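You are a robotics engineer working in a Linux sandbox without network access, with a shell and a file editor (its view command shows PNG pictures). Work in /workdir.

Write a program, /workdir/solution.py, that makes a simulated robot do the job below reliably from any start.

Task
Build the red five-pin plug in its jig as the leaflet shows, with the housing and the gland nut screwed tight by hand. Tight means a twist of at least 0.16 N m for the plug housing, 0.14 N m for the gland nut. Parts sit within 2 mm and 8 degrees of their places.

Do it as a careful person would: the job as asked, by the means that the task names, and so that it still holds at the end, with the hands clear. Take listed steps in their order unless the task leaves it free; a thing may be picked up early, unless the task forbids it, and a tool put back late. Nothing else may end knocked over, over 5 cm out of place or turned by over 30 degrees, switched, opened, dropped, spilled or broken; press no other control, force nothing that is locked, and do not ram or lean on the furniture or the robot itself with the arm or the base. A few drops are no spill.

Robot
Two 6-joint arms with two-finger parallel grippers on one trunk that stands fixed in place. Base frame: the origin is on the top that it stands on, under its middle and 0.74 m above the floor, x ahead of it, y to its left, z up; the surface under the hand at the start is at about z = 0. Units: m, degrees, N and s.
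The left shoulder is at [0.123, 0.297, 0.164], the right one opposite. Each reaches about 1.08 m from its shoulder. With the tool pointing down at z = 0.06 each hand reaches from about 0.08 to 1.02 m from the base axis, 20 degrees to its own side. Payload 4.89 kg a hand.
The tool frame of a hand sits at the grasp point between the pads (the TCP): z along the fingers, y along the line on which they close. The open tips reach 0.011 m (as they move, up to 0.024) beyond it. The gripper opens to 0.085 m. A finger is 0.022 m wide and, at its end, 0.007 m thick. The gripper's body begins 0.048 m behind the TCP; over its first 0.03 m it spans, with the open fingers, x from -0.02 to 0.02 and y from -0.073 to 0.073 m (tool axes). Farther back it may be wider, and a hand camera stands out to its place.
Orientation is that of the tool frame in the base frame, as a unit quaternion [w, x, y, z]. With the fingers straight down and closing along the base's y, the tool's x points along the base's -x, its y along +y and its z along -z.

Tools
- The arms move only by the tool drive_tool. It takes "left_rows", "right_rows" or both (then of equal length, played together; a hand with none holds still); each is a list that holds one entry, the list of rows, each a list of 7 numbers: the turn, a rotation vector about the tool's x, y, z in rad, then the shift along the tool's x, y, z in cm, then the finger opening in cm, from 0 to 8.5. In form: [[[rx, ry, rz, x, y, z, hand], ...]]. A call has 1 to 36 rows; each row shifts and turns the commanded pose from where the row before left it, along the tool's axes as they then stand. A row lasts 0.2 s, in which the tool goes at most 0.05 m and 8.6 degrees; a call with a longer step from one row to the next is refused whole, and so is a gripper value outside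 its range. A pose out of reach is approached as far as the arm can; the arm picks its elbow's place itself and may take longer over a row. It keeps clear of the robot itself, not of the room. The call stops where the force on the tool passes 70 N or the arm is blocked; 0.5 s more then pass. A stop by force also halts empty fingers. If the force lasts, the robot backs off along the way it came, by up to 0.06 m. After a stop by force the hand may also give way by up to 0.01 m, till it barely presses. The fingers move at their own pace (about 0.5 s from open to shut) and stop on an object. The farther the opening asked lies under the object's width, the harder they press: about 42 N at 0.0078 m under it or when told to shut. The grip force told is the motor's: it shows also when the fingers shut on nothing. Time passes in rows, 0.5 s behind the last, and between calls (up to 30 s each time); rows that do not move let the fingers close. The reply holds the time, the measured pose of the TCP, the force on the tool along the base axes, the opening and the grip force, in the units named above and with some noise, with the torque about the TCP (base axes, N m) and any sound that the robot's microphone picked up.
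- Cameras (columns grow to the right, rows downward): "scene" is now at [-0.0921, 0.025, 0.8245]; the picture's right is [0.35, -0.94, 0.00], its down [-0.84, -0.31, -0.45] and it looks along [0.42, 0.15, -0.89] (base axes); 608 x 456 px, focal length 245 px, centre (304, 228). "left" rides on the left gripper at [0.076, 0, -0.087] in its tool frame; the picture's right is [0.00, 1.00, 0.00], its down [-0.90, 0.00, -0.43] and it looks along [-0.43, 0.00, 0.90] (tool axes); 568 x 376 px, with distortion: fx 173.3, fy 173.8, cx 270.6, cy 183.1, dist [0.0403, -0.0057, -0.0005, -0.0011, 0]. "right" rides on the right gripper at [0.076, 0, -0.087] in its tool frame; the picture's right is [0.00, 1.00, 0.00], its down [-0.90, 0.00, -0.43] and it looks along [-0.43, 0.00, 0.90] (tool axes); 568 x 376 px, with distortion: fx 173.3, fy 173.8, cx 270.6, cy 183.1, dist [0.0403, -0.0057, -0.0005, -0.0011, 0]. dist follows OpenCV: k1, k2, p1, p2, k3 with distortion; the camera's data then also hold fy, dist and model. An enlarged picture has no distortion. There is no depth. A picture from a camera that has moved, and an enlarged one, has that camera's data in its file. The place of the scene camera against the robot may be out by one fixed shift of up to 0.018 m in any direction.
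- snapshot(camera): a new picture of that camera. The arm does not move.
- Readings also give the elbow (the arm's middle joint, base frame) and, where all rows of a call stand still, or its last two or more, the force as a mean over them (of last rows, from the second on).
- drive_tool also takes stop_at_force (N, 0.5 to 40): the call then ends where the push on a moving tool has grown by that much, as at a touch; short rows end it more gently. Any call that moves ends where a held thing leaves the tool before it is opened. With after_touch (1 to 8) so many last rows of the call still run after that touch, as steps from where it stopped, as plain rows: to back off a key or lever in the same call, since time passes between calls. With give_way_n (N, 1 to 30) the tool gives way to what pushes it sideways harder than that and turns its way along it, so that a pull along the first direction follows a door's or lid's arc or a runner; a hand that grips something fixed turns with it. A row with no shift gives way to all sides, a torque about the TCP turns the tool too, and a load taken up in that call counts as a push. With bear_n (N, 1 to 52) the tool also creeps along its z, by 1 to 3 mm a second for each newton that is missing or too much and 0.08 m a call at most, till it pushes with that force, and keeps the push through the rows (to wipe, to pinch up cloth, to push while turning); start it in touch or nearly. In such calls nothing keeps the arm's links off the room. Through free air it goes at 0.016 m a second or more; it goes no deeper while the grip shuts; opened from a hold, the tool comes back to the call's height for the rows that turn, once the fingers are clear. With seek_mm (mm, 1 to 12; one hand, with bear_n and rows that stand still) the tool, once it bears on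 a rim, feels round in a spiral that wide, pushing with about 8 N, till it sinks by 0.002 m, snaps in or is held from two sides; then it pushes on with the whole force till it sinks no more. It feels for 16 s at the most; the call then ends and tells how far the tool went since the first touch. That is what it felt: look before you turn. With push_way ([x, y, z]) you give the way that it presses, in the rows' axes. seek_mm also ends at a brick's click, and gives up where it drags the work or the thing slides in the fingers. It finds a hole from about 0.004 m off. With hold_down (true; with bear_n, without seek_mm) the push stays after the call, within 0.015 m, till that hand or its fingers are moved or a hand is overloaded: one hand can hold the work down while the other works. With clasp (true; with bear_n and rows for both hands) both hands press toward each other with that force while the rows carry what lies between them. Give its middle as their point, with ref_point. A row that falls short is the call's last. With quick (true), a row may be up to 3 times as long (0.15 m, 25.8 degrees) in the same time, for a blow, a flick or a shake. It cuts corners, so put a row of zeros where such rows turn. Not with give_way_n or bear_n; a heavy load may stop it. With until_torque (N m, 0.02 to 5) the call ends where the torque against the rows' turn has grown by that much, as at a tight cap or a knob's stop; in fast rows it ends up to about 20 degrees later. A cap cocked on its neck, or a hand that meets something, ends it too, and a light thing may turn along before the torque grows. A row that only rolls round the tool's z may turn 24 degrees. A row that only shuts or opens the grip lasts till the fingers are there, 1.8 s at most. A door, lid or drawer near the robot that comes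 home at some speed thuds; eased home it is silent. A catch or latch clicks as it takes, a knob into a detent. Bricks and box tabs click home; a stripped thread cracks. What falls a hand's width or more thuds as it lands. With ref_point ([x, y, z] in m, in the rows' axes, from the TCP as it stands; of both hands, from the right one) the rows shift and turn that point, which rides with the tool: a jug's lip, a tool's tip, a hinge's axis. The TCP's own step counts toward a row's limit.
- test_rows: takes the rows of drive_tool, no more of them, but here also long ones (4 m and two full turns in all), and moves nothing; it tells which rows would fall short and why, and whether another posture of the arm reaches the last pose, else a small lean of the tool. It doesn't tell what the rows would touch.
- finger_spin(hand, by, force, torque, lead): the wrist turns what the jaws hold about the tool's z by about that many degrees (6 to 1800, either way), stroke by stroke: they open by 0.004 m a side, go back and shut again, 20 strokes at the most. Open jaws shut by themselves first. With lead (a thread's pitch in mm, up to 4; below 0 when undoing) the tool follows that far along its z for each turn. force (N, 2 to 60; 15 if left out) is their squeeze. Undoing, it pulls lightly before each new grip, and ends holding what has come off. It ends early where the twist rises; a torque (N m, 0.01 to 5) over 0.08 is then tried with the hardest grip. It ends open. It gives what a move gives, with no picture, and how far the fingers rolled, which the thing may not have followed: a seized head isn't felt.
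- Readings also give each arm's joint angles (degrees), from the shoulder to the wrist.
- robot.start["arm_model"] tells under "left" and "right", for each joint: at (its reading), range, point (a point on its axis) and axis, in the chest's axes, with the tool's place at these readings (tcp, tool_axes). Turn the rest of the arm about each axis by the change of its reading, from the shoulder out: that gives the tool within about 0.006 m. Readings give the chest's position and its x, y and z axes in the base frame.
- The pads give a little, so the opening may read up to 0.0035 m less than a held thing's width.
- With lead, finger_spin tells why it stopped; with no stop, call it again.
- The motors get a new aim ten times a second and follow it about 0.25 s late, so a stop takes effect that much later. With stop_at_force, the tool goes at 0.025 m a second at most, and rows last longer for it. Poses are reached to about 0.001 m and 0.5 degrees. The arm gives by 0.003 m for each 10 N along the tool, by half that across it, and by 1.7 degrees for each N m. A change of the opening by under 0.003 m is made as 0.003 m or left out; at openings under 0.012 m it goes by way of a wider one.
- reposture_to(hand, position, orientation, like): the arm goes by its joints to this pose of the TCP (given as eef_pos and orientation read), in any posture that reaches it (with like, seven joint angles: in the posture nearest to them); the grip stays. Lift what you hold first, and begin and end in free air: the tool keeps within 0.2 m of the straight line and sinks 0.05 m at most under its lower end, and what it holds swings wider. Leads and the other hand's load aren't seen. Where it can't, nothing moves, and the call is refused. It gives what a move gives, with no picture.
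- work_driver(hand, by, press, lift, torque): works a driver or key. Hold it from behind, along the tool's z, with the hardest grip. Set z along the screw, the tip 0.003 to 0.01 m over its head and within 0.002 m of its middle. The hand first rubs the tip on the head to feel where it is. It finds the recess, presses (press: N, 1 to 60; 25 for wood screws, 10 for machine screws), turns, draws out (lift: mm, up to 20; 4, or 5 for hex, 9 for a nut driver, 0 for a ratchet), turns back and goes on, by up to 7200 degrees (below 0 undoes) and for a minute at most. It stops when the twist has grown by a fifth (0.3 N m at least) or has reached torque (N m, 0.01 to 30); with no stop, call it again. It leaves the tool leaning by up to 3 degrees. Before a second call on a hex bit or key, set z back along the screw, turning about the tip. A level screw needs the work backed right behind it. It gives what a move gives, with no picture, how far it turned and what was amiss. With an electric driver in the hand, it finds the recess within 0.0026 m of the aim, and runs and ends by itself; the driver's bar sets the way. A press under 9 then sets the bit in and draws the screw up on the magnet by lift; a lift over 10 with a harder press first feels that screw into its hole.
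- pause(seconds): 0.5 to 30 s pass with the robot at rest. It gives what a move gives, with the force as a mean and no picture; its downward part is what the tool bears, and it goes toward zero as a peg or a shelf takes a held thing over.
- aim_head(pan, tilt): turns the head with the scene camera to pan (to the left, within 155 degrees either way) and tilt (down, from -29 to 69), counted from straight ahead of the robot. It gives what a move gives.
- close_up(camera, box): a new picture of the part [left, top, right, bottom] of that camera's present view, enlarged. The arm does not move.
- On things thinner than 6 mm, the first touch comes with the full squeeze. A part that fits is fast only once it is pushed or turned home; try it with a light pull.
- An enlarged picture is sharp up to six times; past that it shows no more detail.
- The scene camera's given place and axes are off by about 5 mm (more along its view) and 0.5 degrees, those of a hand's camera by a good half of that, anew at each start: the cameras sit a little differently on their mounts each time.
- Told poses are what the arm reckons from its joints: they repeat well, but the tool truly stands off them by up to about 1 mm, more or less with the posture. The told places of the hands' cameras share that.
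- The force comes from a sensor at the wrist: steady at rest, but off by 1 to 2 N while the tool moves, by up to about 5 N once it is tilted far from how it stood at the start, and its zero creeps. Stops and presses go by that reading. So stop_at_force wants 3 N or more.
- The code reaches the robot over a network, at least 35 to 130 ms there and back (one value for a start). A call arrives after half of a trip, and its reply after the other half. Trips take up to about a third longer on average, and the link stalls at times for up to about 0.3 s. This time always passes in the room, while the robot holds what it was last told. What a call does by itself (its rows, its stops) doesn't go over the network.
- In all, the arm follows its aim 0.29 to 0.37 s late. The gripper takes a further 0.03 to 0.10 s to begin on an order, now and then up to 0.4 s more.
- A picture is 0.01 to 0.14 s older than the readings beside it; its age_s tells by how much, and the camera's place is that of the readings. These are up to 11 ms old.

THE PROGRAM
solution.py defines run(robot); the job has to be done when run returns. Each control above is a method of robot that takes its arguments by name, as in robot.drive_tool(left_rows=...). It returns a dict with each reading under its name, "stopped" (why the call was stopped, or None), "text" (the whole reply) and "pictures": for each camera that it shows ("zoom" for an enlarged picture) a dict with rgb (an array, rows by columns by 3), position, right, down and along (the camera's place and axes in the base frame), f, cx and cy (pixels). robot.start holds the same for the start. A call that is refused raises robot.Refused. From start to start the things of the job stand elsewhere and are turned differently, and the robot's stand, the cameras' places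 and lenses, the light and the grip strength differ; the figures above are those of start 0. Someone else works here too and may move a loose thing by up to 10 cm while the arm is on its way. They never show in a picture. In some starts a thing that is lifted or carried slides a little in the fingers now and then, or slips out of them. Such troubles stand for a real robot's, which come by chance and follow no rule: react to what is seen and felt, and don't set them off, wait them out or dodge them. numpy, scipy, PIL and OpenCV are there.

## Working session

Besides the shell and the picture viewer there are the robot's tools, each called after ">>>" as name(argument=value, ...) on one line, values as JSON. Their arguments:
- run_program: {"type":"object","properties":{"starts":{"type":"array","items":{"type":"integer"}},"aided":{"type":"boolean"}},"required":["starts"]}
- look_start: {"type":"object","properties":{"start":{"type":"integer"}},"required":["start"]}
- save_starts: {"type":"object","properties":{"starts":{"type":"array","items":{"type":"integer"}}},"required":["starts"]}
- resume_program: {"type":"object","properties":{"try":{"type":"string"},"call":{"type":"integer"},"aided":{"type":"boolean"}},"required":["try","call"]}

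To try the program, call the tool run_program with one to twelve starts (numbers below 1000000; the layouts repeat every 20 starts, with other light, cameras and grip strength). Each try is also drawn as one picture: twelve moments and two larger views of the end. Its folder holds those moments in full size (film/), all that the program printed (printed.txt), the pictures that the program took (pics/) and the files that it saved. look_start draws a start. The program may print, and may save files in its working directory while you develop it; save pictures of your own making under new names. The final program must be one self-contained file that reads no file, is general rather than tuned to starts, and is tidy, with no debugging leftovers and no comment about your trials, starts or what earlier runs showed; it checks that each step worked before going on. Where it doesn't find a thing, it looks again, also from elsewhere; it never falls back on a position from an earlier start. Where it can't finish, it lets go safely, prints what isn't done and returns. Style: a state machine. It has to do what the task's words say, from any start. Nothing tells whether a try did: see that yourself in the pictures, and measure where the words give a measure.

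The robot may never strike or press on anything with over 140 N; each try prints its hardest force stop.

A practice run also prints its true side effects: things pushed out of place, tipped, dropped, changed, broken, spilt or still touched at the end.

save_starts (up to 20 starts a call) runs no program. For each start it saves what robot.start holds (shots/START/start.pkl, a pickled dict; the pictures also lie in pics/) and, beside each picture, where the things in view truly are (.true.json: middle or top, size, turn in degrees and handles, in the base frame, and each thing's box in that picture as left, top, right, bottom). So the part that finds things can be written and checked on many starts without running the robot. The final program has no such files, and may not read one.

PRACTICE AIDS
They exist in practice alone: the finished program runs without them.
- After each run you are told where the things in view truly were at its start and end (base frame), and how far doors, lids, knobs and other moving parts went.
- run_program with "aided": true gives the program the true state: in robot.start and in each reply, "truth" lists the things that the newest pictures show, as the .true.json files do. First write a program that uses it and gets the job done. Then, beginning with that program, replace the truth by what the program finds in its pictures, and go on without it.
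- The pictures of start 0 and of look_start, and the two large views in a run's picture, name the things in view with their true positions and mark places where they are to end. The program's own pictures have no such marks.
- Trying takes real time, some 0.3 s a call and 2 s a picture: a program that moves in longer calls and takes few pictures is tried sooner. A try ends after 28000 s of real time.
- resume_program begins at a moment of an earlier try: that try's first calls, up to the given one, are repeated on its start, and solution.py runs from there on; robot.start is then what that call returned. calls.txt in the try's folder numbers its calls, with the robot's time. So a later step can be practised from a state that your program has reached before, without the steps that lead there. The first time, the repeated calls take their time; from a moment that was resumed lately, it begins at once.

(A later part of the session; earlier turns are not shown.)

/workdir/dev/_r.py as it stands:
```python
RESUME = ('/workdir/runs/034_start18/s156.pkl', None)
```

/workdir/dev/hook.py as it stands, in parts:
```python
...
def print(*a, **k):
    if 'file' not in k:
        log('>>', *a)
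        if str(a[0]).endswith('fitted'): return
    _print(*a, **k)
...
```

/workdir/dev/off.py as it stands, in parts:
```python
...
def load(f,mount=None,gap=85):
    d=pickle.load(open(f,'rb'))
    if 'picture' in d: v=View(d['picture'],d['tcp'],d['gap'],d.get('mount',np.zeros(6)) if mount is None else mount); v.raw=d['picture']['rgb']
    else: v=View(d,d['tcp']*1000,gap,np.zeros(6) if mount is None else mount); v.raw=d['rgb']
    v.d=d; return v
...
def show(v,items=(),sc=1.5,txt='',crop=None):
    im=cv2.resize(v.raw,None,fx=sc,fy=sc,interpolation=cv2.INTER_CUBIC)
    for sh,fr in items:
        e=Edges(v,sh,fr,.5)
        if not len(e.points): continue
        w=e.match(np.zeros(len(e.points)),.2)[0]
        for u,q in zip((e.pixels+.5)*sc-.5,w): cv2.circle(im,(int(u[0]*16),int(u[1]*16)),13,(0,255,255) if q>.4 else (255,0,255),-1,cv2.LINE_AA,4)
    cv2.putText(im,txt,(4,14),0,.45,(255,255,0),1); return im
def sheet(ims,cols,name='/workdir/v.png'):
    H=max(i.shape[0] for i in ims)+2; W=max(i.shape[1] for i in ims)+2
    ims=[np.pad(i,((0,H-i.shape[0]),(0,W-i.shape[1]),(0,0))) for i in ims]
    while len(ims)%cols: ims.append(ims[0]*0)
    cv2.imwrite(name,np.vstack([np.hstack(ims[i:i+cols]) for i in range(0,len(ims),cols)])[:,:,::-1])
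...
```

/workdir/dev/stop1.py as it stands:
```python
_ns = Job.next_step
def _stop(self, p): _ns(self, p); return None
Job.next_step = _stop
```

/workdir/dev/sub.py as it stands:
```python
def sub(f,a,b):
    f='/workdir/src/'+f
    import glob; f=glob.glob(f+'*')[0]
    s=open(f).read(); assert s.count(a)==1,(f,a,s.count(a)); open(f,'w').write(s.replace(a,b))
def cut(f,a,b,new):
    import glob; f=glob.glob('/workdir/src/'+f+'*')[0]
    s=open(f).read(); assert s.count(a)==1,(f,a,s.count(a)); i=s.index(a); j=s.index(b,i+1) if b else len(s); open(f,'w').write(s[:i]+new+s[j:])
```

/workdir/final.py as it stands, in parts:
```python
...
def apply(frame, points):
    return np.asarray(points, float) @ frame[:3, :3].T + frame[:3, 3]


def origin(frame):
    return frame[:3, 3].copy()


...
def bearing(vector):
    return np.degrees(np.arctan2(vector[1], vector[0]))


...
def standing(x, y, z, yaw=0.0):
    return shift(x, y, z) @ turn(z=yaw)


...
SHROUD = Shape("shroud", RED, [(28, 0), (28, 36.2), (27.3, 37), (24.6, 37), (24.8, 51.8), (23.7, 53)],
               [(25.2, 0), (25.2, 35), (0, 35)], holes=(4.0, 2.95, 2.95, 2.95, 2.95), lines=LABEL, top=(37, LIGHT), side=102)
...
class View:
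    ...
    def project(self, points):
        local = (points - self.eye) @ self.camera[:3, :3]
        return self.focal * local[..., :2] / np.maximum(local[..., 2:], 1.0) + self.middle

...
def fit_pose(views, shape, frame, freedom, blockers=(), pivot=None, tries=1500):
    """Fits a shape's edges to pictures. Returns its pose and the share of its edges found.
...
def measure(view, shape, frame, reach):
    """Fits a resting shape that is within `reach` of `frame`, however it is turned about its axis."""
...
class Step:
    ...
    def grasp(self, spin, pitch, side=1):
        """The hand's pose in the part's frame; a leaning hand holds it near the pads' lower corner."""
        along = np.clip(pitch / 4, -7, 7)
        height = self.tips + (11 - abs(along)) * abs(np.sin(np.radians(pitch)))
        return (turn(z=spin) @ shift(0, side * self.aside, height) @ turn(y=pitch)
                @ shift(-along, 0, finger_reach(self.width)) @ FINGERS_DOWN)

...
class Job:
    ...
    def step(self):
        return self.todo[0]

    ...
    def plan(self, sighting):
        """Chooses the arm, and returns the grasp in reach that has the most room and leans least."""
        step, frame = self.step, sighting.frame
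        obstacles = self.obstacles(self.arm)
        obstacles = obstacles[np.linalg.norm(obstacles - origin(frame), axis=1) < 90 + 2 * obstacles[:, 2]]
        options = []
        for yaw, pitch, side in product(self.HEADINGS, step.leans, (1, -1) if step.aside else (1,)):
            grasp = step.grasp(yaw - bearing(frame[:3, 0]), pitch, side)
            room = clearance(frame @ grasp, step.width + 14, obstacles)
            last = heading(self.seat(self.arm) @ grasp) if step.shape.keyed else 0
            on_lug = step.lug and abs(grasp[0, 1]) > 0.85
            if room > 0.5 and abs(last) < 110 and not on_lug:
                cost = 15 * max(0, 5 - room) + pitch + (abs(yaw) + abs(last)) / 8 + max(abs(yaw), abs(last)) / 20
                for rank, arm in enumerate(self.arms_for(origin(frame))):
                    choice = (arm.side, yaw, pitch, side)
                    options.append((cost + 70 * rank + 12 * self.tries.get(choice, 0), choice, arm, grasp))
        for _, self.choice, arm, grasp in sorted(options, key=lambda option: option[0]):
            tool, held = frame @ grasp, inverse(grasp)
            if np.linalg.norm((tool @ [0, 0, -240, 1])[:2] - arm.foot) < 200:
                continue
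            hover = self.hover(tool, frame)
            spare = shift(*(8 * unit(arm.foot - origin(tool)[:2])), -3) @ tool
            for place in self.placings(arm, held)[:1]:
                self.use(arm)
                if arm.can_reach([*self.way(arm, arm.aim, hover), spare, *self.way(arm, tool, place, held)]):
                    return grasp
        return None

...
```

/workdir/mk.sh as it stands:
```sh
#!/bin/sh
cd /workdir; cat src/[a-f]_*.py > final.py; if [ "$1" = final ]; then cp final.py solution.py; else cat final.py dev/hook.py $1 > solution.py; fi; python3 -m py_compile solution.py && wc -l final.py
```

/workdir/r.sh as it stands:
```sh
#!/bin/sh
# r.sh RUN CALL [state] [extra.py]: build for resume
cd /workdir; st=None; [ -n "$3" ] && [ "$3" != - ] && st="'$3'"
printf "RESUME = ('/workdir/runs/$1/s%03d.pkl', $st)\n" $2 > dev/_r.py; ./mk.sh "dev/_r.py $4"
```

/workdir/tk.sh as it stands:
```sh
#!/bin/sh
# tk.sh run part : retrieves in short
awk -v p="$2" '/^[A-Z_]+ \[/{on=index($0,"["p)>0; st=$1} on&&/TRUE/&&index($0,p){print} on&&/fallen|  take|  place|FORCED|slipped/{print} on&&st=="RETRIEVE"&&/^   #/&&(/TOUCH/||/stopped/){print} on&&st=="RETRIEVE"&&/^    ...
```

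```bash
cd /workdir; ./tk.sh 035_start18 "earth pin"; grep -B8 -A3 "^LOST" runs/035_start18/log.txt | grep -v miss | cut -c1-200
```

```text
 TRUE thick earth pin [228. 26. 5.] yaw 128.0 tilt 87 [-0.003, 0.013]
 fallen 1.99 [229. 25.8 4.1] tilt 87.3 toward 64
 take right [219.3 5.4 26.4] h 64 pitch -3 roll 0 shorts 0
g20.0 g6.8 place [430. 7.7 26.7] h 90 pitch -2 roll 0 part tilt 88
 TRUE thick earth pin [430. 30. 5.] yaw 171.0 tilt 87 [-0.004, 0.013]
 fallen 2.28 [430.6 30.5 4.3] tilt 87.1 toward 90
 take right [430.5 64.7 27.5] h 90 pitch 47 roll 0 shorts 0
g20.0 g10.8 >> earth pin: slipped out of the fingers
 TRUE thick earth pin [460. 61. 5.] yaw 109.0 tilt 87 [-0.004, 0.014]
 fallen 2.33 [460.2 60.9 4.6] tilt 87.3 toward 18
 take right [457.7 60.1 27.4] h 18 pitch -3 roll 0 shorts 0
g20.0 g6.8 place [430. 27.7 27.4] h 90 pitch -2 roll 0 part tilt 88
 fallen 2.32 [430.4 30.4 3.9] tilt 87.2 toward 90
 take right [430.3 56.8 29.7] h 90 pitch 27 roll 0 shorts 2
g20.5 g10.8 TRUE thick earth pin [287. 0. 117.] yaw 90.0 tilt 1 [0.083, 0.151]
 TRUE thick earth pin [287. 0. 50.] yaw 90.0 tilt 0 [0.016, 0.083]
   #195 475s drive r [430.5  64.4  58. ] gap 20.0 F [-2.1, -1.0, -3.4] Tz 0.15  
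   #196 477s drive r [430.6  64.7  33.4] gap 20.0 F [-2.1, -1.5, -3.4] Tz 0.16  
   #197 479s drive r [430.7  64.9  26.2] gap 20.0 F [-2.2, -1.5, -3.1] Tz 0.18  
   #198 480s drive r [430.7  64.9  26.1] gap 10.8 F [-2.1, -1.5, -3.2] Tz 0.17  
CARRY [earth pin] #198 real 597 cpu 114
   #200 482s drive r [420.6  61.1 157.2] gap 0.0 F [-2.0, -0.8, -3.3] Tz 0.11 stopped in row 6 (right hand): the held thing left the tool; the commanded pose is now the measured one 
LOST [earth pin] #200 real 600 cpu 114
>> earth pin: slipped out of the fingers
SEARCH [earth pin] #200 real 600 cpu 114
   #202 486s drive r [448.6 104.8 340.2] gap 85.1 F [0.1, -0.3, -0.5] Tz 0.03  
```

```bash
cd /workdir; ./r.sh 034_start15 81 - dev/stop1.py
```

```text
1617 final.py
```

>>> resume_program(try="034_start15", call=81, aided=true)

```text
start 15: the program ran to its end; ended at 477 s after 81 calls; force stops 0; side effects: none; picture: runs/036_start15/film.png
truly, at the start (base frame, m): plug shroud middle [0.203, 0.131, 0.031], turned -99.0 degrees; pin retainer middle [0.269, -0.214, 0.01], turned -95.0 degrees; gasket middle [0.122, 0.146, 0.007], turned -99.0 degrees; cable seal middle [0.263, -0.278, 0.013], turned -95.0 degrees; clamp ring middle [0.259, -0.33, 0.01], turned -95.0 degrees; plug housing middle [0.216, 0.215, 0.036], turned -99.0 degrees; gland nut middle [0.136, 0.232, 0.017], turned -99.0 degrees; five-pin plug leaflet middle [0.463, 0.055, 0.133], turned -94.0 degrees; scorched tier middle [0.28, -0.59, 0.021], turned -90.0 degrees; tower leaflet middle [0.514, -0.83, 0.133], turned -90.0 degrees; socket tier middle [0.28, -0.69, 0.021], turned -90.0 degrees; tower lid middle [0.175, -0.59, 0.007], turned -90.0 degrees; charger tier middle [0.175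, -0.69, 0.015], turned -90.0 degrees; gland tray middle [0.264, -0.269, 0.007], turned -95.0 degrees
truly, at the end (base frame, m): plug shroud middle [0.198, -0.05, 0.039], turned -90.0 degrees; pin retainer middle [0.269, -0.214, 0.01], turned -95.0 degrees; gasket middle [0.122, 0.146, 0.007], turned -99.0 degrees; cable seal middle [0.263, -0.278, 0.013], turned -95.0 degrees; clamp ring middle [0.259, -0.33, 0.01], turned -95.0 degrees; thick earth pin middle [0.133, -0.234, 0.038], turned -76.0 degrees; thin pin middle [0.119, -0.175, 0.038], turned -76.0 degrees; thin pin middle [0.126, -0.204, 0.038], turned -76.0 degrees; thin pin middle [0.14, -0.263, 0.038], turned -76.0 degrees; thin pin middle [0.147, -0.292, 0.038], turned -76.0 degrees; plug housing middle [0.216, 0.216, 0.036], turned -99.0 degrees; gland nut middle [0.136, 0.232, 0.017], turned -99.0 degrees; pin holder middle [0.133, -0.234, 0.014], turned -76.0 degrees; gland tray middle [0.264, -0.269, 0.007], turned -95.0 degrees; housing tray middle [0.17, 0.181, 0.007], turned -99.0 degrees; five-pin plug leaflet middle [0.463, 0.055, 0.133], turned -94.0 degrees
truly, parts that move: way bar (green end pushed in: it drives in; red: o slides from -5 (shut) to 5 (open) mm: 5 at the start, 5 to 5 on the way, 5 at the end
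real 762 s, pictures 36
```

```bash
cd /workdir; ./tk.sh 036_start15 "shroud"; grep -n "^LOST\|^INSPECT\|^SEARCH\|^EXAM" runs/034_start16/log.txt | head -8;  ./r.sh 034_start16 70 lost dev/stop1.py
```

```text
 take right [243. 40.4 42.8] h -18 pitch -40 roll 1 shorts 0
g74.0 g55.3 place [122.4 22.8 39.1] h -30 pitch 38 roll 0 part tilt 102
 TRUE plug shroud [107. 25. 28.] yaw -135.0 tilt 103 [-0.018, 0.074]
 fallen 2.11 [108.1 27.7 29.2] tilt 102.6 toward 149
 take right [114.3 28.4 45.5] h -34 pitch -32 roll -15 shorts 5
g74.5 g54.8 place [ 397.4 -232.9 18.2] h -60 pitch 70 roll 0 part tilt 0
 TRUE plug shroud [ 388. -219. 27.] yaw -116.0 tilt 0 [0.0, 0.053]
 fallen 0.71 [ 279.2 -311.9 27.3] tilt 99.6 toward 175
 fallen 0.45 [ 289.6 -199.8 7.6] tilt 124.8 toward 97
 take right [ 391.3 -220.5 50.2] h -30 pitch 15 roll 0 shorts 0
 TRUE plug shroud [198. -50. 113.] yaw -90.0 tilt 0 [0.086, 0.139]
 TRUE plug shroud [198. -50. 39.] yaw -90.0 tilt 0 [0.012, 0.065]
104:SEARCH [shroud] #58 real 228 cpu 46
128:LOST [shroud] #70 real 264 cpu 49
130:INSPECT [shroud] #70 real 264 cpu 49
140:SEARCH [shroud] #74 real 295 cpu 59
155:SEARCH [shroud] #78 real 332 cpu 73
165:SEARCH [shroud] #81 real 377 cpu 84
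166:EXAMINE [shroud] #81 real 377 cpu 84
177:SEARCH [shroud] #90 real 569 cpu 138
1617 final.py
```

>>> resume_program(try="034_start16", call=70, aided=true)

```text
start 16: the program ran to its end; ended at 527 s after 120 calls; force stops 0; side effects: none; picture: runs/037_start16/film.png
truly, at the start (base frame, m): plug shroud middle [0.322, 0.206, 0.031], turned -59.0 degrees; pin retainer middle [0.38, -0.127, 0.01], turned -82.0 degrees; gasket middle [0.251, 0.164, 0.007], turned -59.0 degrees; cable seal middle [0.39, -0.192, 0.013], turned -82.0 degrees; clamp ring middle [0.397, -0.243, 0.01], turned -82.0 degrees; plug housing middle [0.278, 0.279, 0.036], turned -59.0 degrees; gland nut middle [0.206, 0.239, 0.017], turned -59.0 degrees; five-pin plug leaflet middle [0.597, -0.116, 0.133], turned -93.0 degrees; gland tray middle [0.388, -0.182, 0.007], turned -82.0 degrees; scorched tier middle [0.38, -0.54, 0.021], turned -90.0 degrees; housing tray middle [0.265, 0.222, 0.007], turned -59.0 degrees
truly, at the end (base frame, m): plug shroud middle [0.298, 0.0, 0.039], turned -90.0 degrees; pin retainer middle [0.38, -0.127, 0.01], turned -82.0 degrees; gasket middle [0.251, 0.164, 0.007], turned -59.0 degrees; cable seal middle [0.39, -0.192, 0.013], turned -82.0 degrees; clamp ring middle [0.397, -0.243, 0.01], turned -82.0 degrees; thick earth pin middle [0.202, -0.068, 0.038], turned -62.0 degrees; thin pin middle [0.173, -0.015, 0.038], turned -62.0 degrees; thin pin middle [0.187, -0.041, 0.038], turned -62.0 degrees; thin pin middle [0.216, -0.094, 0.038], turned -62.0 degrees; thin pin middle [0.23, -0.121, 0.038], turned -62.0 degrees; plug housing middle [0.278, 0.279, 0.036], turned -59.0 degrees; gland nut middle [0.206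, 0.239, 0.017], turned -59.0 degrees; pin holder middle [0.202, -0.068, 0.014], turned -62.0 degrees; gland tray middle [0.388, -0.182, 0.007], turned -82.0 degrees; housing tray middle [0.265, 0.222, 0.007], turned -59.0 degrees; five-pin plug leaflet middle [0.597, -0.116, 0.133], turned -93.0 degrees
shroud: slipped out of the fingers
real 1123 s, pictures 40
```

```bash
cd /workdir; ./tk.sh 037_start16 "shroud"
```

```text
>> shroud: slipped out of the fingers
 TRUE plug shroud [297. 6. 45.] yaw -118.0 tilt 76 [0.006, 0.083]
 fallen 1.89 [299.5 6.6 44.6] tilt 75.0 toward 99
 take right [300.1 2.8 51.5] h -81 pitch -25 roll 0 shorts 0
g74.0 g59.7 place [430. 37.7 24.5] h 90 pitch 50 roll 0 part tilt 0
 TRUE plug shroud [430. 33. 27.] yaw 77.0 tilt 0 [0.0, 0.053]
 fallen 1.81 [427.6 33.6 26.7] tilt 0.4 toward -33
 take right [427.6 33.6 28.3] h -3 pitch 0 roll 0 shorts 0
g74.0 g55.3 place [420. 100. 28.1] h 0 pitch 0 roll 0 part tilt 0
 TRUE plug shroud [422. 100. 27.] yaw 79.0 tilt 0 [0.0, 0.053]
 fallen 1.94 [419.3 100.6 26.8] tilt 0.2 toward 82
 take left [419.3 100.6 28.4] h 7 pitch 0 roll -0 shorts 0
g74.5 g55.6 place [430. 20. 28.1] h 0 pitch 0 roll 0 part tilt 0
 TRUE plug shroud [431. 19. 27.] yaw 76.0 tilt 0 [0.0, 0.053]
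 fallen 1.79 [429. 20. 26.5] tilt 0.5 toward -57
 take right [429. 20. 28.3] h 3 pitch 0 roll 0 shorts 0
g74.5 g55.6 place [380. 100. 28.1] h 0 pitch 0 roll 0 part tilt 0
 TRUE plug shroud [382. 99. 27.] yaw 73.0 tilt 0 [0.0, 0.053]
 take left [379.5 100.2 48. ] h 105 pitch 0 roll 0 shorts 0
 TRUE plug shroud [299. 0. 111.] yaw -90.0 tilt 0 [0.084, 0.138]
 TRUE plug shroud [298. 0. 39.] yaw -90.0 tilt 0 [0.012, 0.065]
```

```bash
cd /workdir; grep -A16 "^EXAMINE" runs/036_start15/log.txt | grep "picture\|fallen" | head -8;  grep -A16 "^EXAMINE" runs/037_start16/log.txt | grep "picture\|fallen" | head -16
```

```text
   picture p024 at [111.5  25.9  28.5]
   picture p025 at [111.5  25.9  28.5]
   picture p026 at [111.5  25.9  28.5]
      fallen 2.11 [108.1  27.7  29.2] tilt 102.6 toward 149
   picture p028 at [ 282.5 -329.3   28.5]
   picture p029 at [ 282.5 -329.3   28.5]
   picture p030 at [ 282.5 -329.3   28.5]
      fallen 0.71 [ 279.2 -311.9   27.3] tilt 99.6 toward 175
   picture p022 at [297.1   1.6  52.1]
   picture p023 at [297.1   1.6  52.1]
   picture p024 at [297.1   1.6  52.1]
      fallen 1.89 [299.5   6.6  44.6] tilt 75.0 toward 99
   picture p026 at [427.1  31.4  26.5]
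   picture p027 at [427.1  31.4  26.5]
   picture p028 at [427.1  31.4  26.5]
      fallen 1.81 [427.6  33.6  26.7] tilt 0.4 toward -33
   picture p030 at [418.3 102.2  26.5]
   picture p031 at [418.3 102.2  26.5]
   picture p032 at [418.3 102.2  26.5]
      fallen 1.94 [419.3 100.6  26.8] tilt 0.2 toward 82
   picture p034 at [426.9  19.6  26.5]
   picture p035 at [426.9  19.6  26.5]
   picture p036 at [426.9  19.6  26.5]
      fallen 1.79 [429.   20.   26.5] tilt 0.5 toward -57
```

```bash
cd /workdir; cat > dev/t27.py <<'E'
exec(open('/workdir/dev/off.py').read())
ims=[]
for run,ids,c in (('037_start16',(26,27,28),(428,33)),('037_start16',(34,35,36),(429,20))):
    V=[load(f'/workdir/runs/{run}/p{i:03d}.pkl') for i in ids]
    fr=measure(V[0],SHROUD,standing(*c,0),3)[0]; fr=fit_pose(V,SHROUD,fr,[1,1,1,0,0,3])[0]; print(origin(fr),bearing(fr[:3,0]))
    for v in V:
        im=show(v,[],2.2)
        for z,col in ((30,(0,255,255)),(27,(255,255,0))):
            P=apply(fr,[(28,-3.75,z),(32.5,-3.75,z),(32.5,3.75,z),(28,3.75,z)]); u=(v.project(P)+.5)*2.2-.5
            cv2.polylines(im,[np.int32(u*16)],False,col,1,cv2.LINE_AA,4)
        x,y=((v.project(apply(fr,[30,0,22])))*2.2).astype(int); x=max(x,150); y=max(y,150); ims.append(im[y-150:y+150,x-150:x+150])
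sheet(ims,3)
E
python3 dev/t27.py
```

```text
[427.68  33.53   0.2 ] -12.910721805165922
[429.1   19.89  -0.12] -14.409866109651567
```

View /workdir/v.png

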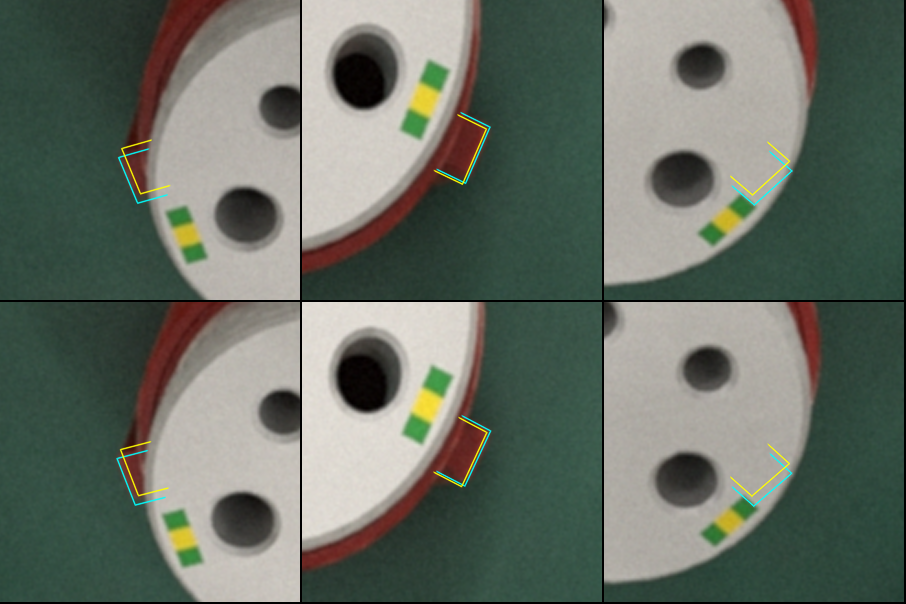

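```bash
cd /workdir; python3 - <<'E'
exec(open('/workdir/dev/sub.py').read())
sub('f',"""            on_lug = step.lug and abs(grasp[0, 1]) > 0.85
            if room > 0.5 and abs(last) < 110 and not on_lug:
""","""            if room > 0.5 and abs(last) < 110:
""")
sub('f',"""        height = self.tips + (11 - abs(along)) * abs(np.sin(np.radians(pitch)))
""","""        over_lug = 3.5 if self.lug and abs(np.sin(np.radians(spin))) > 0.85 else 0
        height = self.tips + over_lug + (11 - abs(along)) * abs(np.sin(np.radians(pitch)))
""")
E
grep -n "^EXAMINE" runs/037_start16/log.txt | head -3; ./r.sh 037_start16 $(grep "^EXAMINE" runs/037_start16/log.txt | sed -n 2p | sed 's/.*#\([0-9]*\).*/\1/') - dev/stop1.py; cat dev/_r.py; tail -3 runs/037_start16/calls.txt | cut -c1-100
```

```text
45:EXAMINE [shroud] #78 real 181 cpu 23
84:EXAMINE [shroud] #102 real 376 cpu 118
126:EXAMINE [shroud] #126 real 616 cpu 261
1617 final.py
RESUME = ('/workdir/runs/037_start16/s102.pkl', None)
188 525.3 s drive_tool
189 526.5 s drive_tool
190 526.6 s close_up
```

>>> resume_program(try="037_start16", call=102, aided=true)

```text
start 16: the program ran to its end; ended at 319 s after 26 calls; force stops 0; side effects: none; picture: runs/038_start16/film.png
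truly, at the start (base frame, m): plug shroud middle [0.322, 0.206, 0.031], turned -59.0 degrees; pin retainer middle [0.38, -0.127, 0.01], turned -82.0 degrees; gasket middle [0.251, 0.164, 0.007], turned -59.0 degrees; cable seal middle [0.39, -0.192, 0.013], turned -82.0 degrees; clamp ring middle [0.397, -0.243, 0.01], turned -82.0 degrees; plug housing middle [0.278, 0.279, 0.036], turned -59.0 degrees; gland nut middle [0.206, 0.239, 0.017], turned -59.0 degrees; five-pin plug leaflet middle [0.597, -0.116, 0.133], turned -93.0 degrees; gland tray middle [0.388, -0.182, 0.007], turned -82.0 degrees; scorched tier middle [0.38, -0.54, 0.021], turned -90.0 degrees; housing tray middle [0.265, 0.222, 0.007], turned -59.0 degrees
truly, at the end (base frame, m): plug shroud middle [0.298, 0.0, 0.039], turned -90.0 degrees; pin retainer middle [0.38, -0.127, 0.01], turned -82.0 degrees; gasket middle [0.251, 0.164, 0.007], turned -59.0 degrees; cable seal middle [0.39, -0.192, 0.013], turned -82.0 degrees; clamp ring middle [0.397, -0.243, 0.01], turned -82.0 degrees; thick earth pin middle [0.202, -0.068, 0.038], turned -62.0 degrees; thin pin middle [0.173, -0.015, 0.038], turned -62.0 degrees; thin pin middle [0.187, -0.041, 0.038], turned -62.0 degrees; thin pin middle [0.216, -0.094, 0.038], turned -62.0 degrees; thin pin middle [0.23, -0.121, 0.038], turned -62.0 degrees; plug housing middle [0.278, 0.279, 0.036], turned -59.0 degrees; gland nut middle [0.206, 0.239, 0.017], turned -59.0 degrees; pin holder middle [0.202, -0.068, 0.014], turned -62.0 degrees; gland tray middle [0.388, -0.182, 0.007], turned -82.0 degrees; housing tray middle [0.265, 0.222, 0.007], turned -59.0 degrees; five-pin plug leaflet middle [0.597, -0.116, 0.133], turned -93.0 degrees
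real 263 s, pictures 31
```

```bash
cd /workdir; ./tk.sh 038_start16 "shroud"; grep "plan\|^[A-Z]" runs/038_start16/log.txt | cut -c1-60 | tr '\n' ';'
```

```text
 TRUE plug shroud [430. 33. 27.] yaw 77.0 tilt 0 [0.0, 0.053]
 fallen 1.75 [427.6 33.8 26.5] tilt 0.5 toward -44
 take right [427.8 33.9 51.5] h 90 pitch 0 roll 0 shorts 0
 TRUE plug shroud [298. 1. 111.] yaw -90.0 tilt 0 [0.085, 0.138]
 TRUE plug shroud [298. 0. 39.] yaw -90.0 tilt 0 [0.012, 0.065]
EXAMINE [shroud] #102 real 110 cpu 1;      plan right heading 90 lean 0 shorts 0;APPROACH [shroud] #112 real 206 cpu 57;      plan right heading 90 lean 0 shorts 0;PICK [shroud] #115 real 215 cpu 60;CARRY [shroud] #118 real 224 cpu 60;LINE_UP [shroud] #120 real 234 cpu 60;INSERT [shroud] #121 real 239 cpu 63;RELEASE [shroud] #124 real 252 cpu 63;INSPECT [shroud] #126 real 255 cpu 63;
```

```bash
cd /workdir; ./mk.sh
```

```text
1617 final.py
```

>>> run_program(starts=[112,113,114,115,116,117,118,119])

```text
start 112: the program ran to its end; ended at 667 s after 303 calls; force stops 0; side effects: none; picture: runs/039_start112/film.png
truly, at the start (base frame, m): plug shroud middle [0.336, 0.337, 0.031], turned -104.0 degrees; pin retainer middle [0.321, -0.042, 0.01], turned -94.0 degrees; gasket middle [0.256, 0.358, 0.007], turned -104.0 degrees; cable seal middle [0.316, -0.107, 0.013], turned -94.0 degrees; clamp ring middle [0.313, -0.159, 0.01], turned -94.0 degrees; thick earth pin middle [0.201, -0.051, 0.038], turned -92.0 degrees; plug housing middle [0.356, 0.42, 0.036], turned -104.0 degrees; gland nut middle [0.277, 0.442, 0.017], turned -104.0 degrees; five-pin plug leaflet middle [0.534, 0.034, 0.133], turned -94.0 degrees; housing tray middle [0.307, 0.389, 0.007], turned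 -104.0 degrees; gland tray middle [0.317, -0.097, 0.007], turned -94.0 degrees
truly, at the end (base frame, m): plug shroud middle [0.248, 0.15, 0.039], turned -90.0 degrees; pin retainer middle [0.25, 0.15, 0.071], turned -90.0 degrees; gasket middle [0.25, 0.15, 0.052], turned -104.0 degrees; cable seal middle [0.25, 0.149, 0.118], turned -108.0 degrees; plug housing middle [0.25, 0.15, 0.087], turned -104.0 degrees; gland nut middle [0.25, 0.15, 0.123], turned -104.0 degrees; scorched tier middle [0.33, -0.39, 0.021], turned -90.0 degrees; gland tray middle [0.317, -0.097, 0.007], turned -94.0 degrees; housing tray middle [0.307, 0.389, 0.007], turned -104.0 degrees; tower lid middle [0.225, -0.39, 0.007], turned -90.0 degrees; pin holder middle [0.201, -0.051, 0.014], turned -92.0 degrees; socket tier middle [0.33, -0.49, 0.021], turned -90.0 degrees; five-pin plug leaflet middle [0.534, 0.034, 0.133], turned -94.0 degrees; charger tier middle [0.225, -0.49, 0.015], turned -90.0 degrees
The plug is built.
real 1481 s, pictures 55

start 113: the program ran to its end; ended at 648 s after 292 calls; force stops 0; side effects: none; picture: runs/039_start113/film.png
truly, at the start (base frame, m): plug shroud middle [0.209, 0.165, 0.031], turned -77.0 degrees; pin retainer middle [0.335, -0.145, 0.01], turned -90.0 degrees; gasket middle [0.128, 0.147, 0.007], turned -77.0 degrees; cable seal middle [0.335, -0.21, 0.013], turned -90.0 degrees; clamp ring middle [0.335, -0.262, 0.01], turned -90.0 degrees; plug housing middle [0.19, 0.247, 0.036], turned -77.0 degrees; gland nut middle [0.109, 0.232, 0.017], turned -77.0 degrees; five-pin plug leaflet middle [0.525, 0.047, 0.133], turned -96.0 degrees; gland tray middle [0.335, -0.2, 0.007], turned -90.0 degrees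; tower leaflet middle [0.564, -0.78, 0.133], turned -90.0 degrees; scorched tier middle [0.33, -0.54, 0.021], turned -90.0 degrees; socket tier middle [0.33, -0.64, 0.021], turned -90.0 degrees; pin holder middle [0.223, -0.21, 0.014], turned -78.0 degrees; housing tray middle [0.16, 0.197, 0.007], turned -77.0 degrees
truly, at the end (base frame, m): plug shroud middle [0.248, 0.0, 0.039], turned -91.0 degrees; pin retainer middle [0.25, 0.0, 0.071], turned -91.0 degrees; gasket middle [0.251, -0.001, 0.052], turned -63.0 degrees; cable seal middle [0.25, 0.0, 0.118], turned -95.0 degrees; clamp ring middle [0.251, -0.001, 0.124], turned -95.0 degrees; plug housing middle [0.25, 0.0, 0.087], turned -63.0 degrees; gland nut middle [0.25, 0.0, 0.123], turned -18.0 degrees; scorched tier middle [0.33, -0.54, 0.021], turned -90.0 degrees; gland tray middle [0.335, -0.2, 0.007], turned -90.0 degrees; pin holder middle [0.223, -0.21, 0.014], turned -78.0 degrees; tower lid middle [0.225, -0.54, 0.007], turned -90.0 degrees; socket tier middle [0.33, -0.64, 0.021], turned -90.0 degrees; housing tray middle [0.16, 0.197, 0.007], turned -77.0 degrees; charger tier middle [0.225, -0.64, 0.015], turned -90.0 degrees; electric cross screwdriver middle [0.289, 0.77, 0.159], turned -90.0 degrees
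The plug is built.
real 1496 s, pictures 53

start 114: the program ran to its end; ended at 653 s after 283 calls; force stops 0; side effects: none; picture: runs/039_start114/film.png
truly, at the start (base frame, m): plug shroud middle [0.308, 0.201, 0.031], turned -92.0 degrees; pin retainer middle [0.367, -0.159, 0.01], turned -86.0 degrees; gasket middle [0.226, 0.205, 0.007], turned -92.0 degrees; cable seal middle [0.371, -0.223, 0.013], turned -86.0 degrees; clamp ring middle [0.375, -0.275, 0.01], turned -86.0 degrees; plug housing middle [0.311, 0.286, 0.036], turned -92.0 degrees; gland nut middle [0.229, 0.292, 0.017], turned -92.0 degrees; five-pin plug leaflet middle [0.563, -0.021, 0.133], turned -86.0 degrees; gland tray middle [0.371, -0.213, 0.007], turned -86.0 degrees; housing tray middle [0.27, 0.245, 0.007], turned -92.0 degrees; scorched tier middle [0.38, -0.54, 0.021], turned -90.0 degrees
truly, at the end (base frame, m): plug shroud middle [0.298, 0.0, 0.039], turned -92.0 degrees; pin retainer middle [0.3, 0.0, 0.071], turned -92.0 degrees; gasket middle [0.301, 0.0, 0.052], turned -91.0 degrees; cable seal middle [0.3, 0.0, 0.118], turned -29.0 degrees; clamp ring middle [0.3, 0.0, 0.124], turned -148.0 degrees; plug housing middle [0.3, 0.0, 0.087], turned -95.0 degrees; gland nut middle [0.3, 0.0, 0.123], turned -95.0 degrees; scorched tier middle [0.38, -0.54, 0.021], turned -90.0 degrees; housing tray middle [0.27, 0.245, 0.007], turned -92.0 degrees; tower lid middle [0.275, -0.54, 0.007], turned -90.0 degrees; gland tray middle [0.371, -0.213, 0.007], turned -86.0 degrees; socket tier middle [0.38, -0.64, 0.021], turned -90.0 degrees; charger tier middle [0.275, -0.64, 0.015], turned -90.0 degrees; electric cross screwdriver middle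 [0.339, 0.77, 0.159], turned -90.0 degrees
The plug is built.
real 1427 s, pictures 54

start 115: the program ran to its end; ended at 736 s after 339 calls; force stops 0; side effects: none; picture: runs/039_start115/film.png
truly, at the start (base frame, m): plug shroud middle [0.203, 0.131, 0.031], turned -99.0 degrees; pin retainer middle [0.269, -0.214, 0.01], turned -95.0 degrees; gasket middle [0.122, 0.146, 0.007], turned -99.0 degrees; cable seal middle [0.263, -0.278, 0.013], turned -95.0 degrees; clamp ring middle [0.259, -0.33, 0.01], turned -95.0 degrees; thick earth pin middle [0.133, -0.233, 0.038], turned -76.0 degrees; plug housing middle [0.216, 0.215, 0.036], turned -99.0 degrees; gland nut middle [0.136, 0.232, 0.017], turned -99.0 degrees; five-pin plug leaflet middle [0.463, 0.055, 0.133], turned -94.0 degrees; tower leaflet middle [0.514, -0.83, 0.133], turned -90.0 degrees; scorched tier middle [0.28, -0.59, 0.021], turned -90.0 degrees; socket tier middle [0.28, -0.69, 0.021], turned -90.0 degrees; gland tray middle [0.264, -0.268, 0.007], turned -95.0 degrees; tower lid middle [0.175, -0.59, 0.007], turned -90.0 degrees; charger tier middle [0.175, -0.69, 0.015], turned -90.0 degrees; tower foot middle [0.205, -0.83, 0.07], turned -90.0 degrees
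truly, at the end (base frame, m): plug shroud middle [0.198, -0.05, 0.039], turned -90.0 degrees; pin retainer middle [0.2, -0.05, 0.071], turned -90.0 degrees; gasket middle [0.199, -0.05, 0.052], turned -99.0 degrees; cable seal middle [0.2, -0.05, 0.118], turned -95.0 degrees; clamp ring middle [0.2, -0.05, 0.124], turned -95.0 degrees; plug housing middle [0.2, -0.05, 0.087], turned -100.0 degrees; gland nut middle [0.2, -0.05, 0.123], turned -54.0 degrees; scorched tier middle [0.28, -0.59, 0.021], turned -90.0 degrees; gland tray middle [0.264, -0.268, 0.007], turned -95.0 degrees; five-pin plug leaflet middle [0.463, 0.055, 0.133], turned -94.0 degrees; tower lid middle [0.175, -0.59, 0.007], turned -90.0 degrees; housing tray middle [0.17, 0.18, 0.007], turned -99.0 degrees; socket tier middle [0.28, -0.69, 0.021], turned -90.0 degrees; pin holder middle [0.133, -0.233, 0.014], turned -76.0 degrees; electric cross screwdriver middle [0.239, 0.72, 0.159], turned -90.0 degrees; charger tier middle [0.175, -0.69, 0.015], turned -90.0 degrees
The plug is built.
real 1678 s, pictures 57

start 116: the program ran to its end; ended at 630 s after 279 calls; force stops 0; side effects: none; picture: runs/039_start116/film.png
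truly, at the start (base frame, m): plug shroud middle [0.322, 0.206, 0.031], turned -59.0 degrees; pin retainer middle [0.38, -0.127, 0.01], turned -82.0 degrees; gasket middle [0.251, 0.164, 0.007], turned -59.0 degrees; cable seal middle [0.39, -0.192, 0.013], turned -82.0 degrees; clamp ring middle [0.397, -0.243, 0.01], turned -82.0 degrees; plug housing middle [0.278, 0.279, 0.036], turned -59.0 degrees; gland nut middle [0.206, 0.239, 0.017], turned -59.0 degrees; five-pin plug leaflet middle [0.597, -0.116, 0.133], turned -93.0 degrees; gland tray middle [0.388, -0.182, 0.007], turned -82.0 degrees; housing tray middle [0.265, 0.222, 0.007], turned -59.0 degrees
truly, at the end (base frame, m): plug shroud middle [0.298, 0.0, 0.039], turned -90.0 degrees; pin retainer middle [0.3, -0.001, 0.071], turned -90.0 degrees; gasket middle [0.3, -0.001, 0.052], turned -59.0 degrees; cable seal middle [0.3, -0.001, 0.118], turned -81.0 degrees; plug housing middle [0.3, 0.0, 0.087], turned -59.0 degrees; gland nut middle [0.3, 0.0, 0.123], turned -59.0 degrees; scorched tier middle [0.38, -0.54, 0.021], turned -90.0 degrees; tower lid middle [0.275, -0.54, 0.007], turned -90.0 degrees; housing tray middle [0.265, 0.222, 0.007], turned -59.0 degrees; gland tray middle [0.388, -0.182, 0.007], turned -82.0 degrees; socket tier middle [0.38, -0.64, 0.021], turned -90.0 degrees; charger tier middle [0.275, -0.64, 0.015], turned -90.0 degrees; electric cross screwdriver middle [0.339, 0.77, 0.159], turned -90.0 degrees; five-pin plug leaflet middle [0.597, -0.116, 0.133], turned -93.0 degrees
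The plug is built.
real 1423 s, pictures 53

start 117: the program ran to its end; ended at 746 s after 310 calls; force stops 0; side effects: none; picture: runs/039_start117/film.png
truly, at the start (base frame, m): plug shroud middle [0.249, 0.146, 0.031], turned -86.0 degrees; pin retainer middle [0.255, -0.148, 0.01], turned -85.0 degrees; gasket middle [0.167, 0.141, 0.007], turned -86.0 degrees; cable seal middle [0.26, -0.213, 0.013], turned -85.0 degrees; clamp ring middle [0.264, -0.265, 0.01], turned -85.0 degrees; plug housing middle [0.242, 0.231, 0.036], turned -86.0 degrees; gland nut middle [0.16, 0.228, 0.017], turned -86.0 degrees; five-pin plug leaflet middle [0.454, 0.052, 0.133], turned -89.0 degrees; scorched tier middle [0.28, -0.54, 0.021], turned -90.0 degrees; socket tier middle [0.28, -0.64, 0.021], turned -90.0 degrees; gland tray middle [0.26, -0.203, 0.007], turned -85.0 degrees; tower leaflet middle [0.514, -0.78, 0.133], turned -90.0 degrees; housing tray middle [0.205, 0.186, 0.007], turned -86.0 degrees
truly, at the end (base frame, m): plug shroud middle [0.198, 0.0, 0.039], turned -92.0 degrees; gasket middle [0.2, -0.001, 0.052], turned -57.0 degrees; cable seal middle [0.2, 0.0, 0.118], turned -101.0 degrees; plug housing middle [0.2, 0.0, 0.087], turned -87.0 degrees; gland nut middle [0.2, 0.0, 0.123], turned -73.0 degrees; scorched tier middle [0.28, -0.54, 0.021], turned -90.0 degrees; gland tray middle [0.26, -0.203, 0.007], turned -85.0 degrees; tower lid middle [0.175, -0.54, 0.007], turned -90.0 degrees; housing tray middle [0.205, 0.186, 0.007], turned -86.0 degrees; socket tier middle [0.28, -0.64, 0.021], turned -90.0 degrees; five-pin plug leaflet middle [0.454, 0.052, 0.133], turned -89.0 degrees; electric cross screwdriver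 middle [0.239, 0.77, 0.159], turned -90.0 degrees; charger tier middle [0.175, -0.64, 0.015], turned -90.0 degrees
The plug is built.
real 1672 s, pictures 60

start 118: the program ran to its end; ended at 627 s after 270 calls; force stops 0; side effects: none; picture: runs/039_start118/film.png
truly, at the start (base frame, m): plug shroud middle [0.341, 0.15, 0.031], turned -119.0 degrees; pin retainer middle [0.411, -0.164, 0.01], turned -110.0 degrees; gasket middle [0.269, 0.191, 0.007], turned -119.0 degrees; cable seal middle [0.389, -0.225, 0.013], turned -110.0 degrees; clamp ring middle [0.371, -0.274, 0.01], turned -110.0 degrees; plug housing middle [0.381, 0.225, 0.036], turned -119.0 degrees; gland nut middle [0.311, 0.267, 0.017], turned -119.0 degrees; five-pin plug leaflet middle [0.601, -0.009, 0.133], turned -93.0 degrees; scorched tier middle [0.38, -0.54, 0.021], turned -90.0 degrees; gland tray middle [0.392, -0.216, 0.007], turned -110.0 degrees; socket tier middle [0.38, -0.64, 0.021], turned -90.0 degrees; housing tray middle [0.326, 0.207, 0.007], turned -119.0 degrees; tower leaflet middle [0.614, -0.78, 0.133], turned -90.0 degrees
truly, at the end (base frame, m): plug shroud middle [0.297, 0.0, 0.039], turned -90.0 degrees; pin retainer middle [0.3, 0.0, 0.071], turned -90.0 degrees; gasket middle [0.3, 0.001, 0.052], turned -119.0 degrees; cable seal middle [0.3, 0.0, 0.118], turned -111.0 degrees; clamp ring middle [0.3, 0.0, 0.124], turned -110.0 degrees; plug housing middle [0.3, 0.0, 0.087], turned -119.0 degrees; gland nut middle [0.3, 0.0, 0.123], turned -119.0 degrees; scorched tier middle [0.38, -0.54, 0.021], turned -90.0 degrees; tower lid middle [0.275, -0.54, 0.007], turned -90.0 degrees; gland tray middle [0.392, -0.216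, 0.007], turned -110.0 degrees; housing tray middle [0.326, 0.207, 0.007], turned -119.0 degrees; socket tier middle [0.38, -0.64, 0.021], turned -90.0 degrees; charger tier middle [0.275, -0.64, 0.015], turned -90.0 degrees; pin holder middle [0.171, -0.163, 0.014], turned -122.0 degrees; electric cross screwdriver middle [0.339, 0.77, 0.159], turned -90.0 degrees
The plug is built.
real 1375 s, pictures 54

start 119: the program ran to its end; ended at 667 s after 306 calls; force stops 0; side effects: none; picture: runs/039_start119/film.png
truly, at the start (base frame, m): plug shroud middle [0.31, 0.189, 0.031], turned -77.0 degrees; pin retainer middle [0.373, -0.174, 0.01], turned -103.0 degrees; gasket middle [0.229, 0.171, 0.007], turned -77.0 degrees; cable seal middle [0.358, -0.237, 0.013], turned -103.0 degrees; clamp ring middle [0.347, -0.288, 0.01], turned -103.0 degrees; plug housing middle [0.289, 0.272, 0.036], turned -77.0 degrees; gland nut middle [0.209, 0.256, 0.017], turned -77.0 degrees; five-pin plug leaflet middle [0.591, -0.019, 0.133], turned -85.0 degrees; scorched tier middle [0.38, -0.54, 0.021], turned -90.0 degrees; gland tray middle [0.361, -0.228, 0.007], turned -103.0 degrees; socket tier middle [0.38, -0.64, 0.021], turned -90.0 degrees; tower leaflet middle [0.614, -0.78, 0.133], turned -90.0 degrees
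truly, at the end (base frame, m): plug shroud middle [0.298, 0.0, 0.039], turned -89.0 degrees; pin retainer middle [0.3, 0.0, 0.071], turned -88.0 degrees; gasket middle [0.3, 0.0, 0.052], turned -75.0 degrees; cable seal middle [0.3, 0.0, 0.118], turned -101.0 degrees; clamp ring middle [0.3, 0.0, 0.124], turned -100.0 degrees; plug housing middle [0.3, 0.0, 0.087], turned -75.0 degrees; gland nut middle [0.3, 0.0, 0.123], turned -73.0 degrees; scorched tier middle [0.38, -0.54, 0.021], turned -90.0 degrees; gland tray middle [0.361, -0.228, 0.007], turned -103.0 degrees; tower lid middle [0.275, -0.54, 0.007], turned -90.0 degrees; housing tray middle [0.26, 0.222, 0.007], turned -77.0 degrees; socket tier middle [0.38, -0.64, 0.021], turned -90.0 degrees; charger tier middle [0.275, -0.64, 0.015], turned -90.0 degrees; pin holder middle [0.189, -0.16, 0.014], turned -60.0 degrees; electric cross screwdriver middle [0.339, 0.77, 0.159], turned -90.0 degrees
The plug is built.
real 1417 s, pictures 57
```

```bash
cd /workdir; python3 dev/sum.py 039; grep -l "leant on\|hardest press" runs/039*/log.txt
```

```text
039_start112 shroud:ssapclirv | gasket:sa(30)pclirv | earth pin:ssapclirv | gland nut:sa(15)pclirwv | The plug is built.
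039_start113 retainer:sapcli~rv | housing:sa(15)pclirwv | gland nut:sa(15)pclirwv | The plug is built.
039_start114 thin pin:sapcli~rv | gland nut:sa(15)pclirwv | The plug is built.
039_start115 earth pin:ssa(15)pclirv | thin pin:sa(15)pclirv | thin pin:sa(30)pclirv | retainer:ssssapcli~rv | cable seal:sa(15)pclirv | clamp ring:sa(15)pclirv | gland nut:sa(15)pclirwv | The plug is built.
039_start116 retainer:sapcli~rv | gland nut:sa(15)pclirwv | The plug is built.
039_start117 gasket:sapaapclirv | earth pin:sasssssapclirv | retainer:sapcli~rv | gland nut:sa(15)pclirwv | The plug is built.
039_start118 earth pin:ssapclirv | The plug is built.
039_start119 gasket:sapclirvPvPv | gland nut:sa(15)pclirwv | The plug is built.
```

```bash
cd /workdir; ./mk.sh dev/force.py
```

```text
1617 final.py
```

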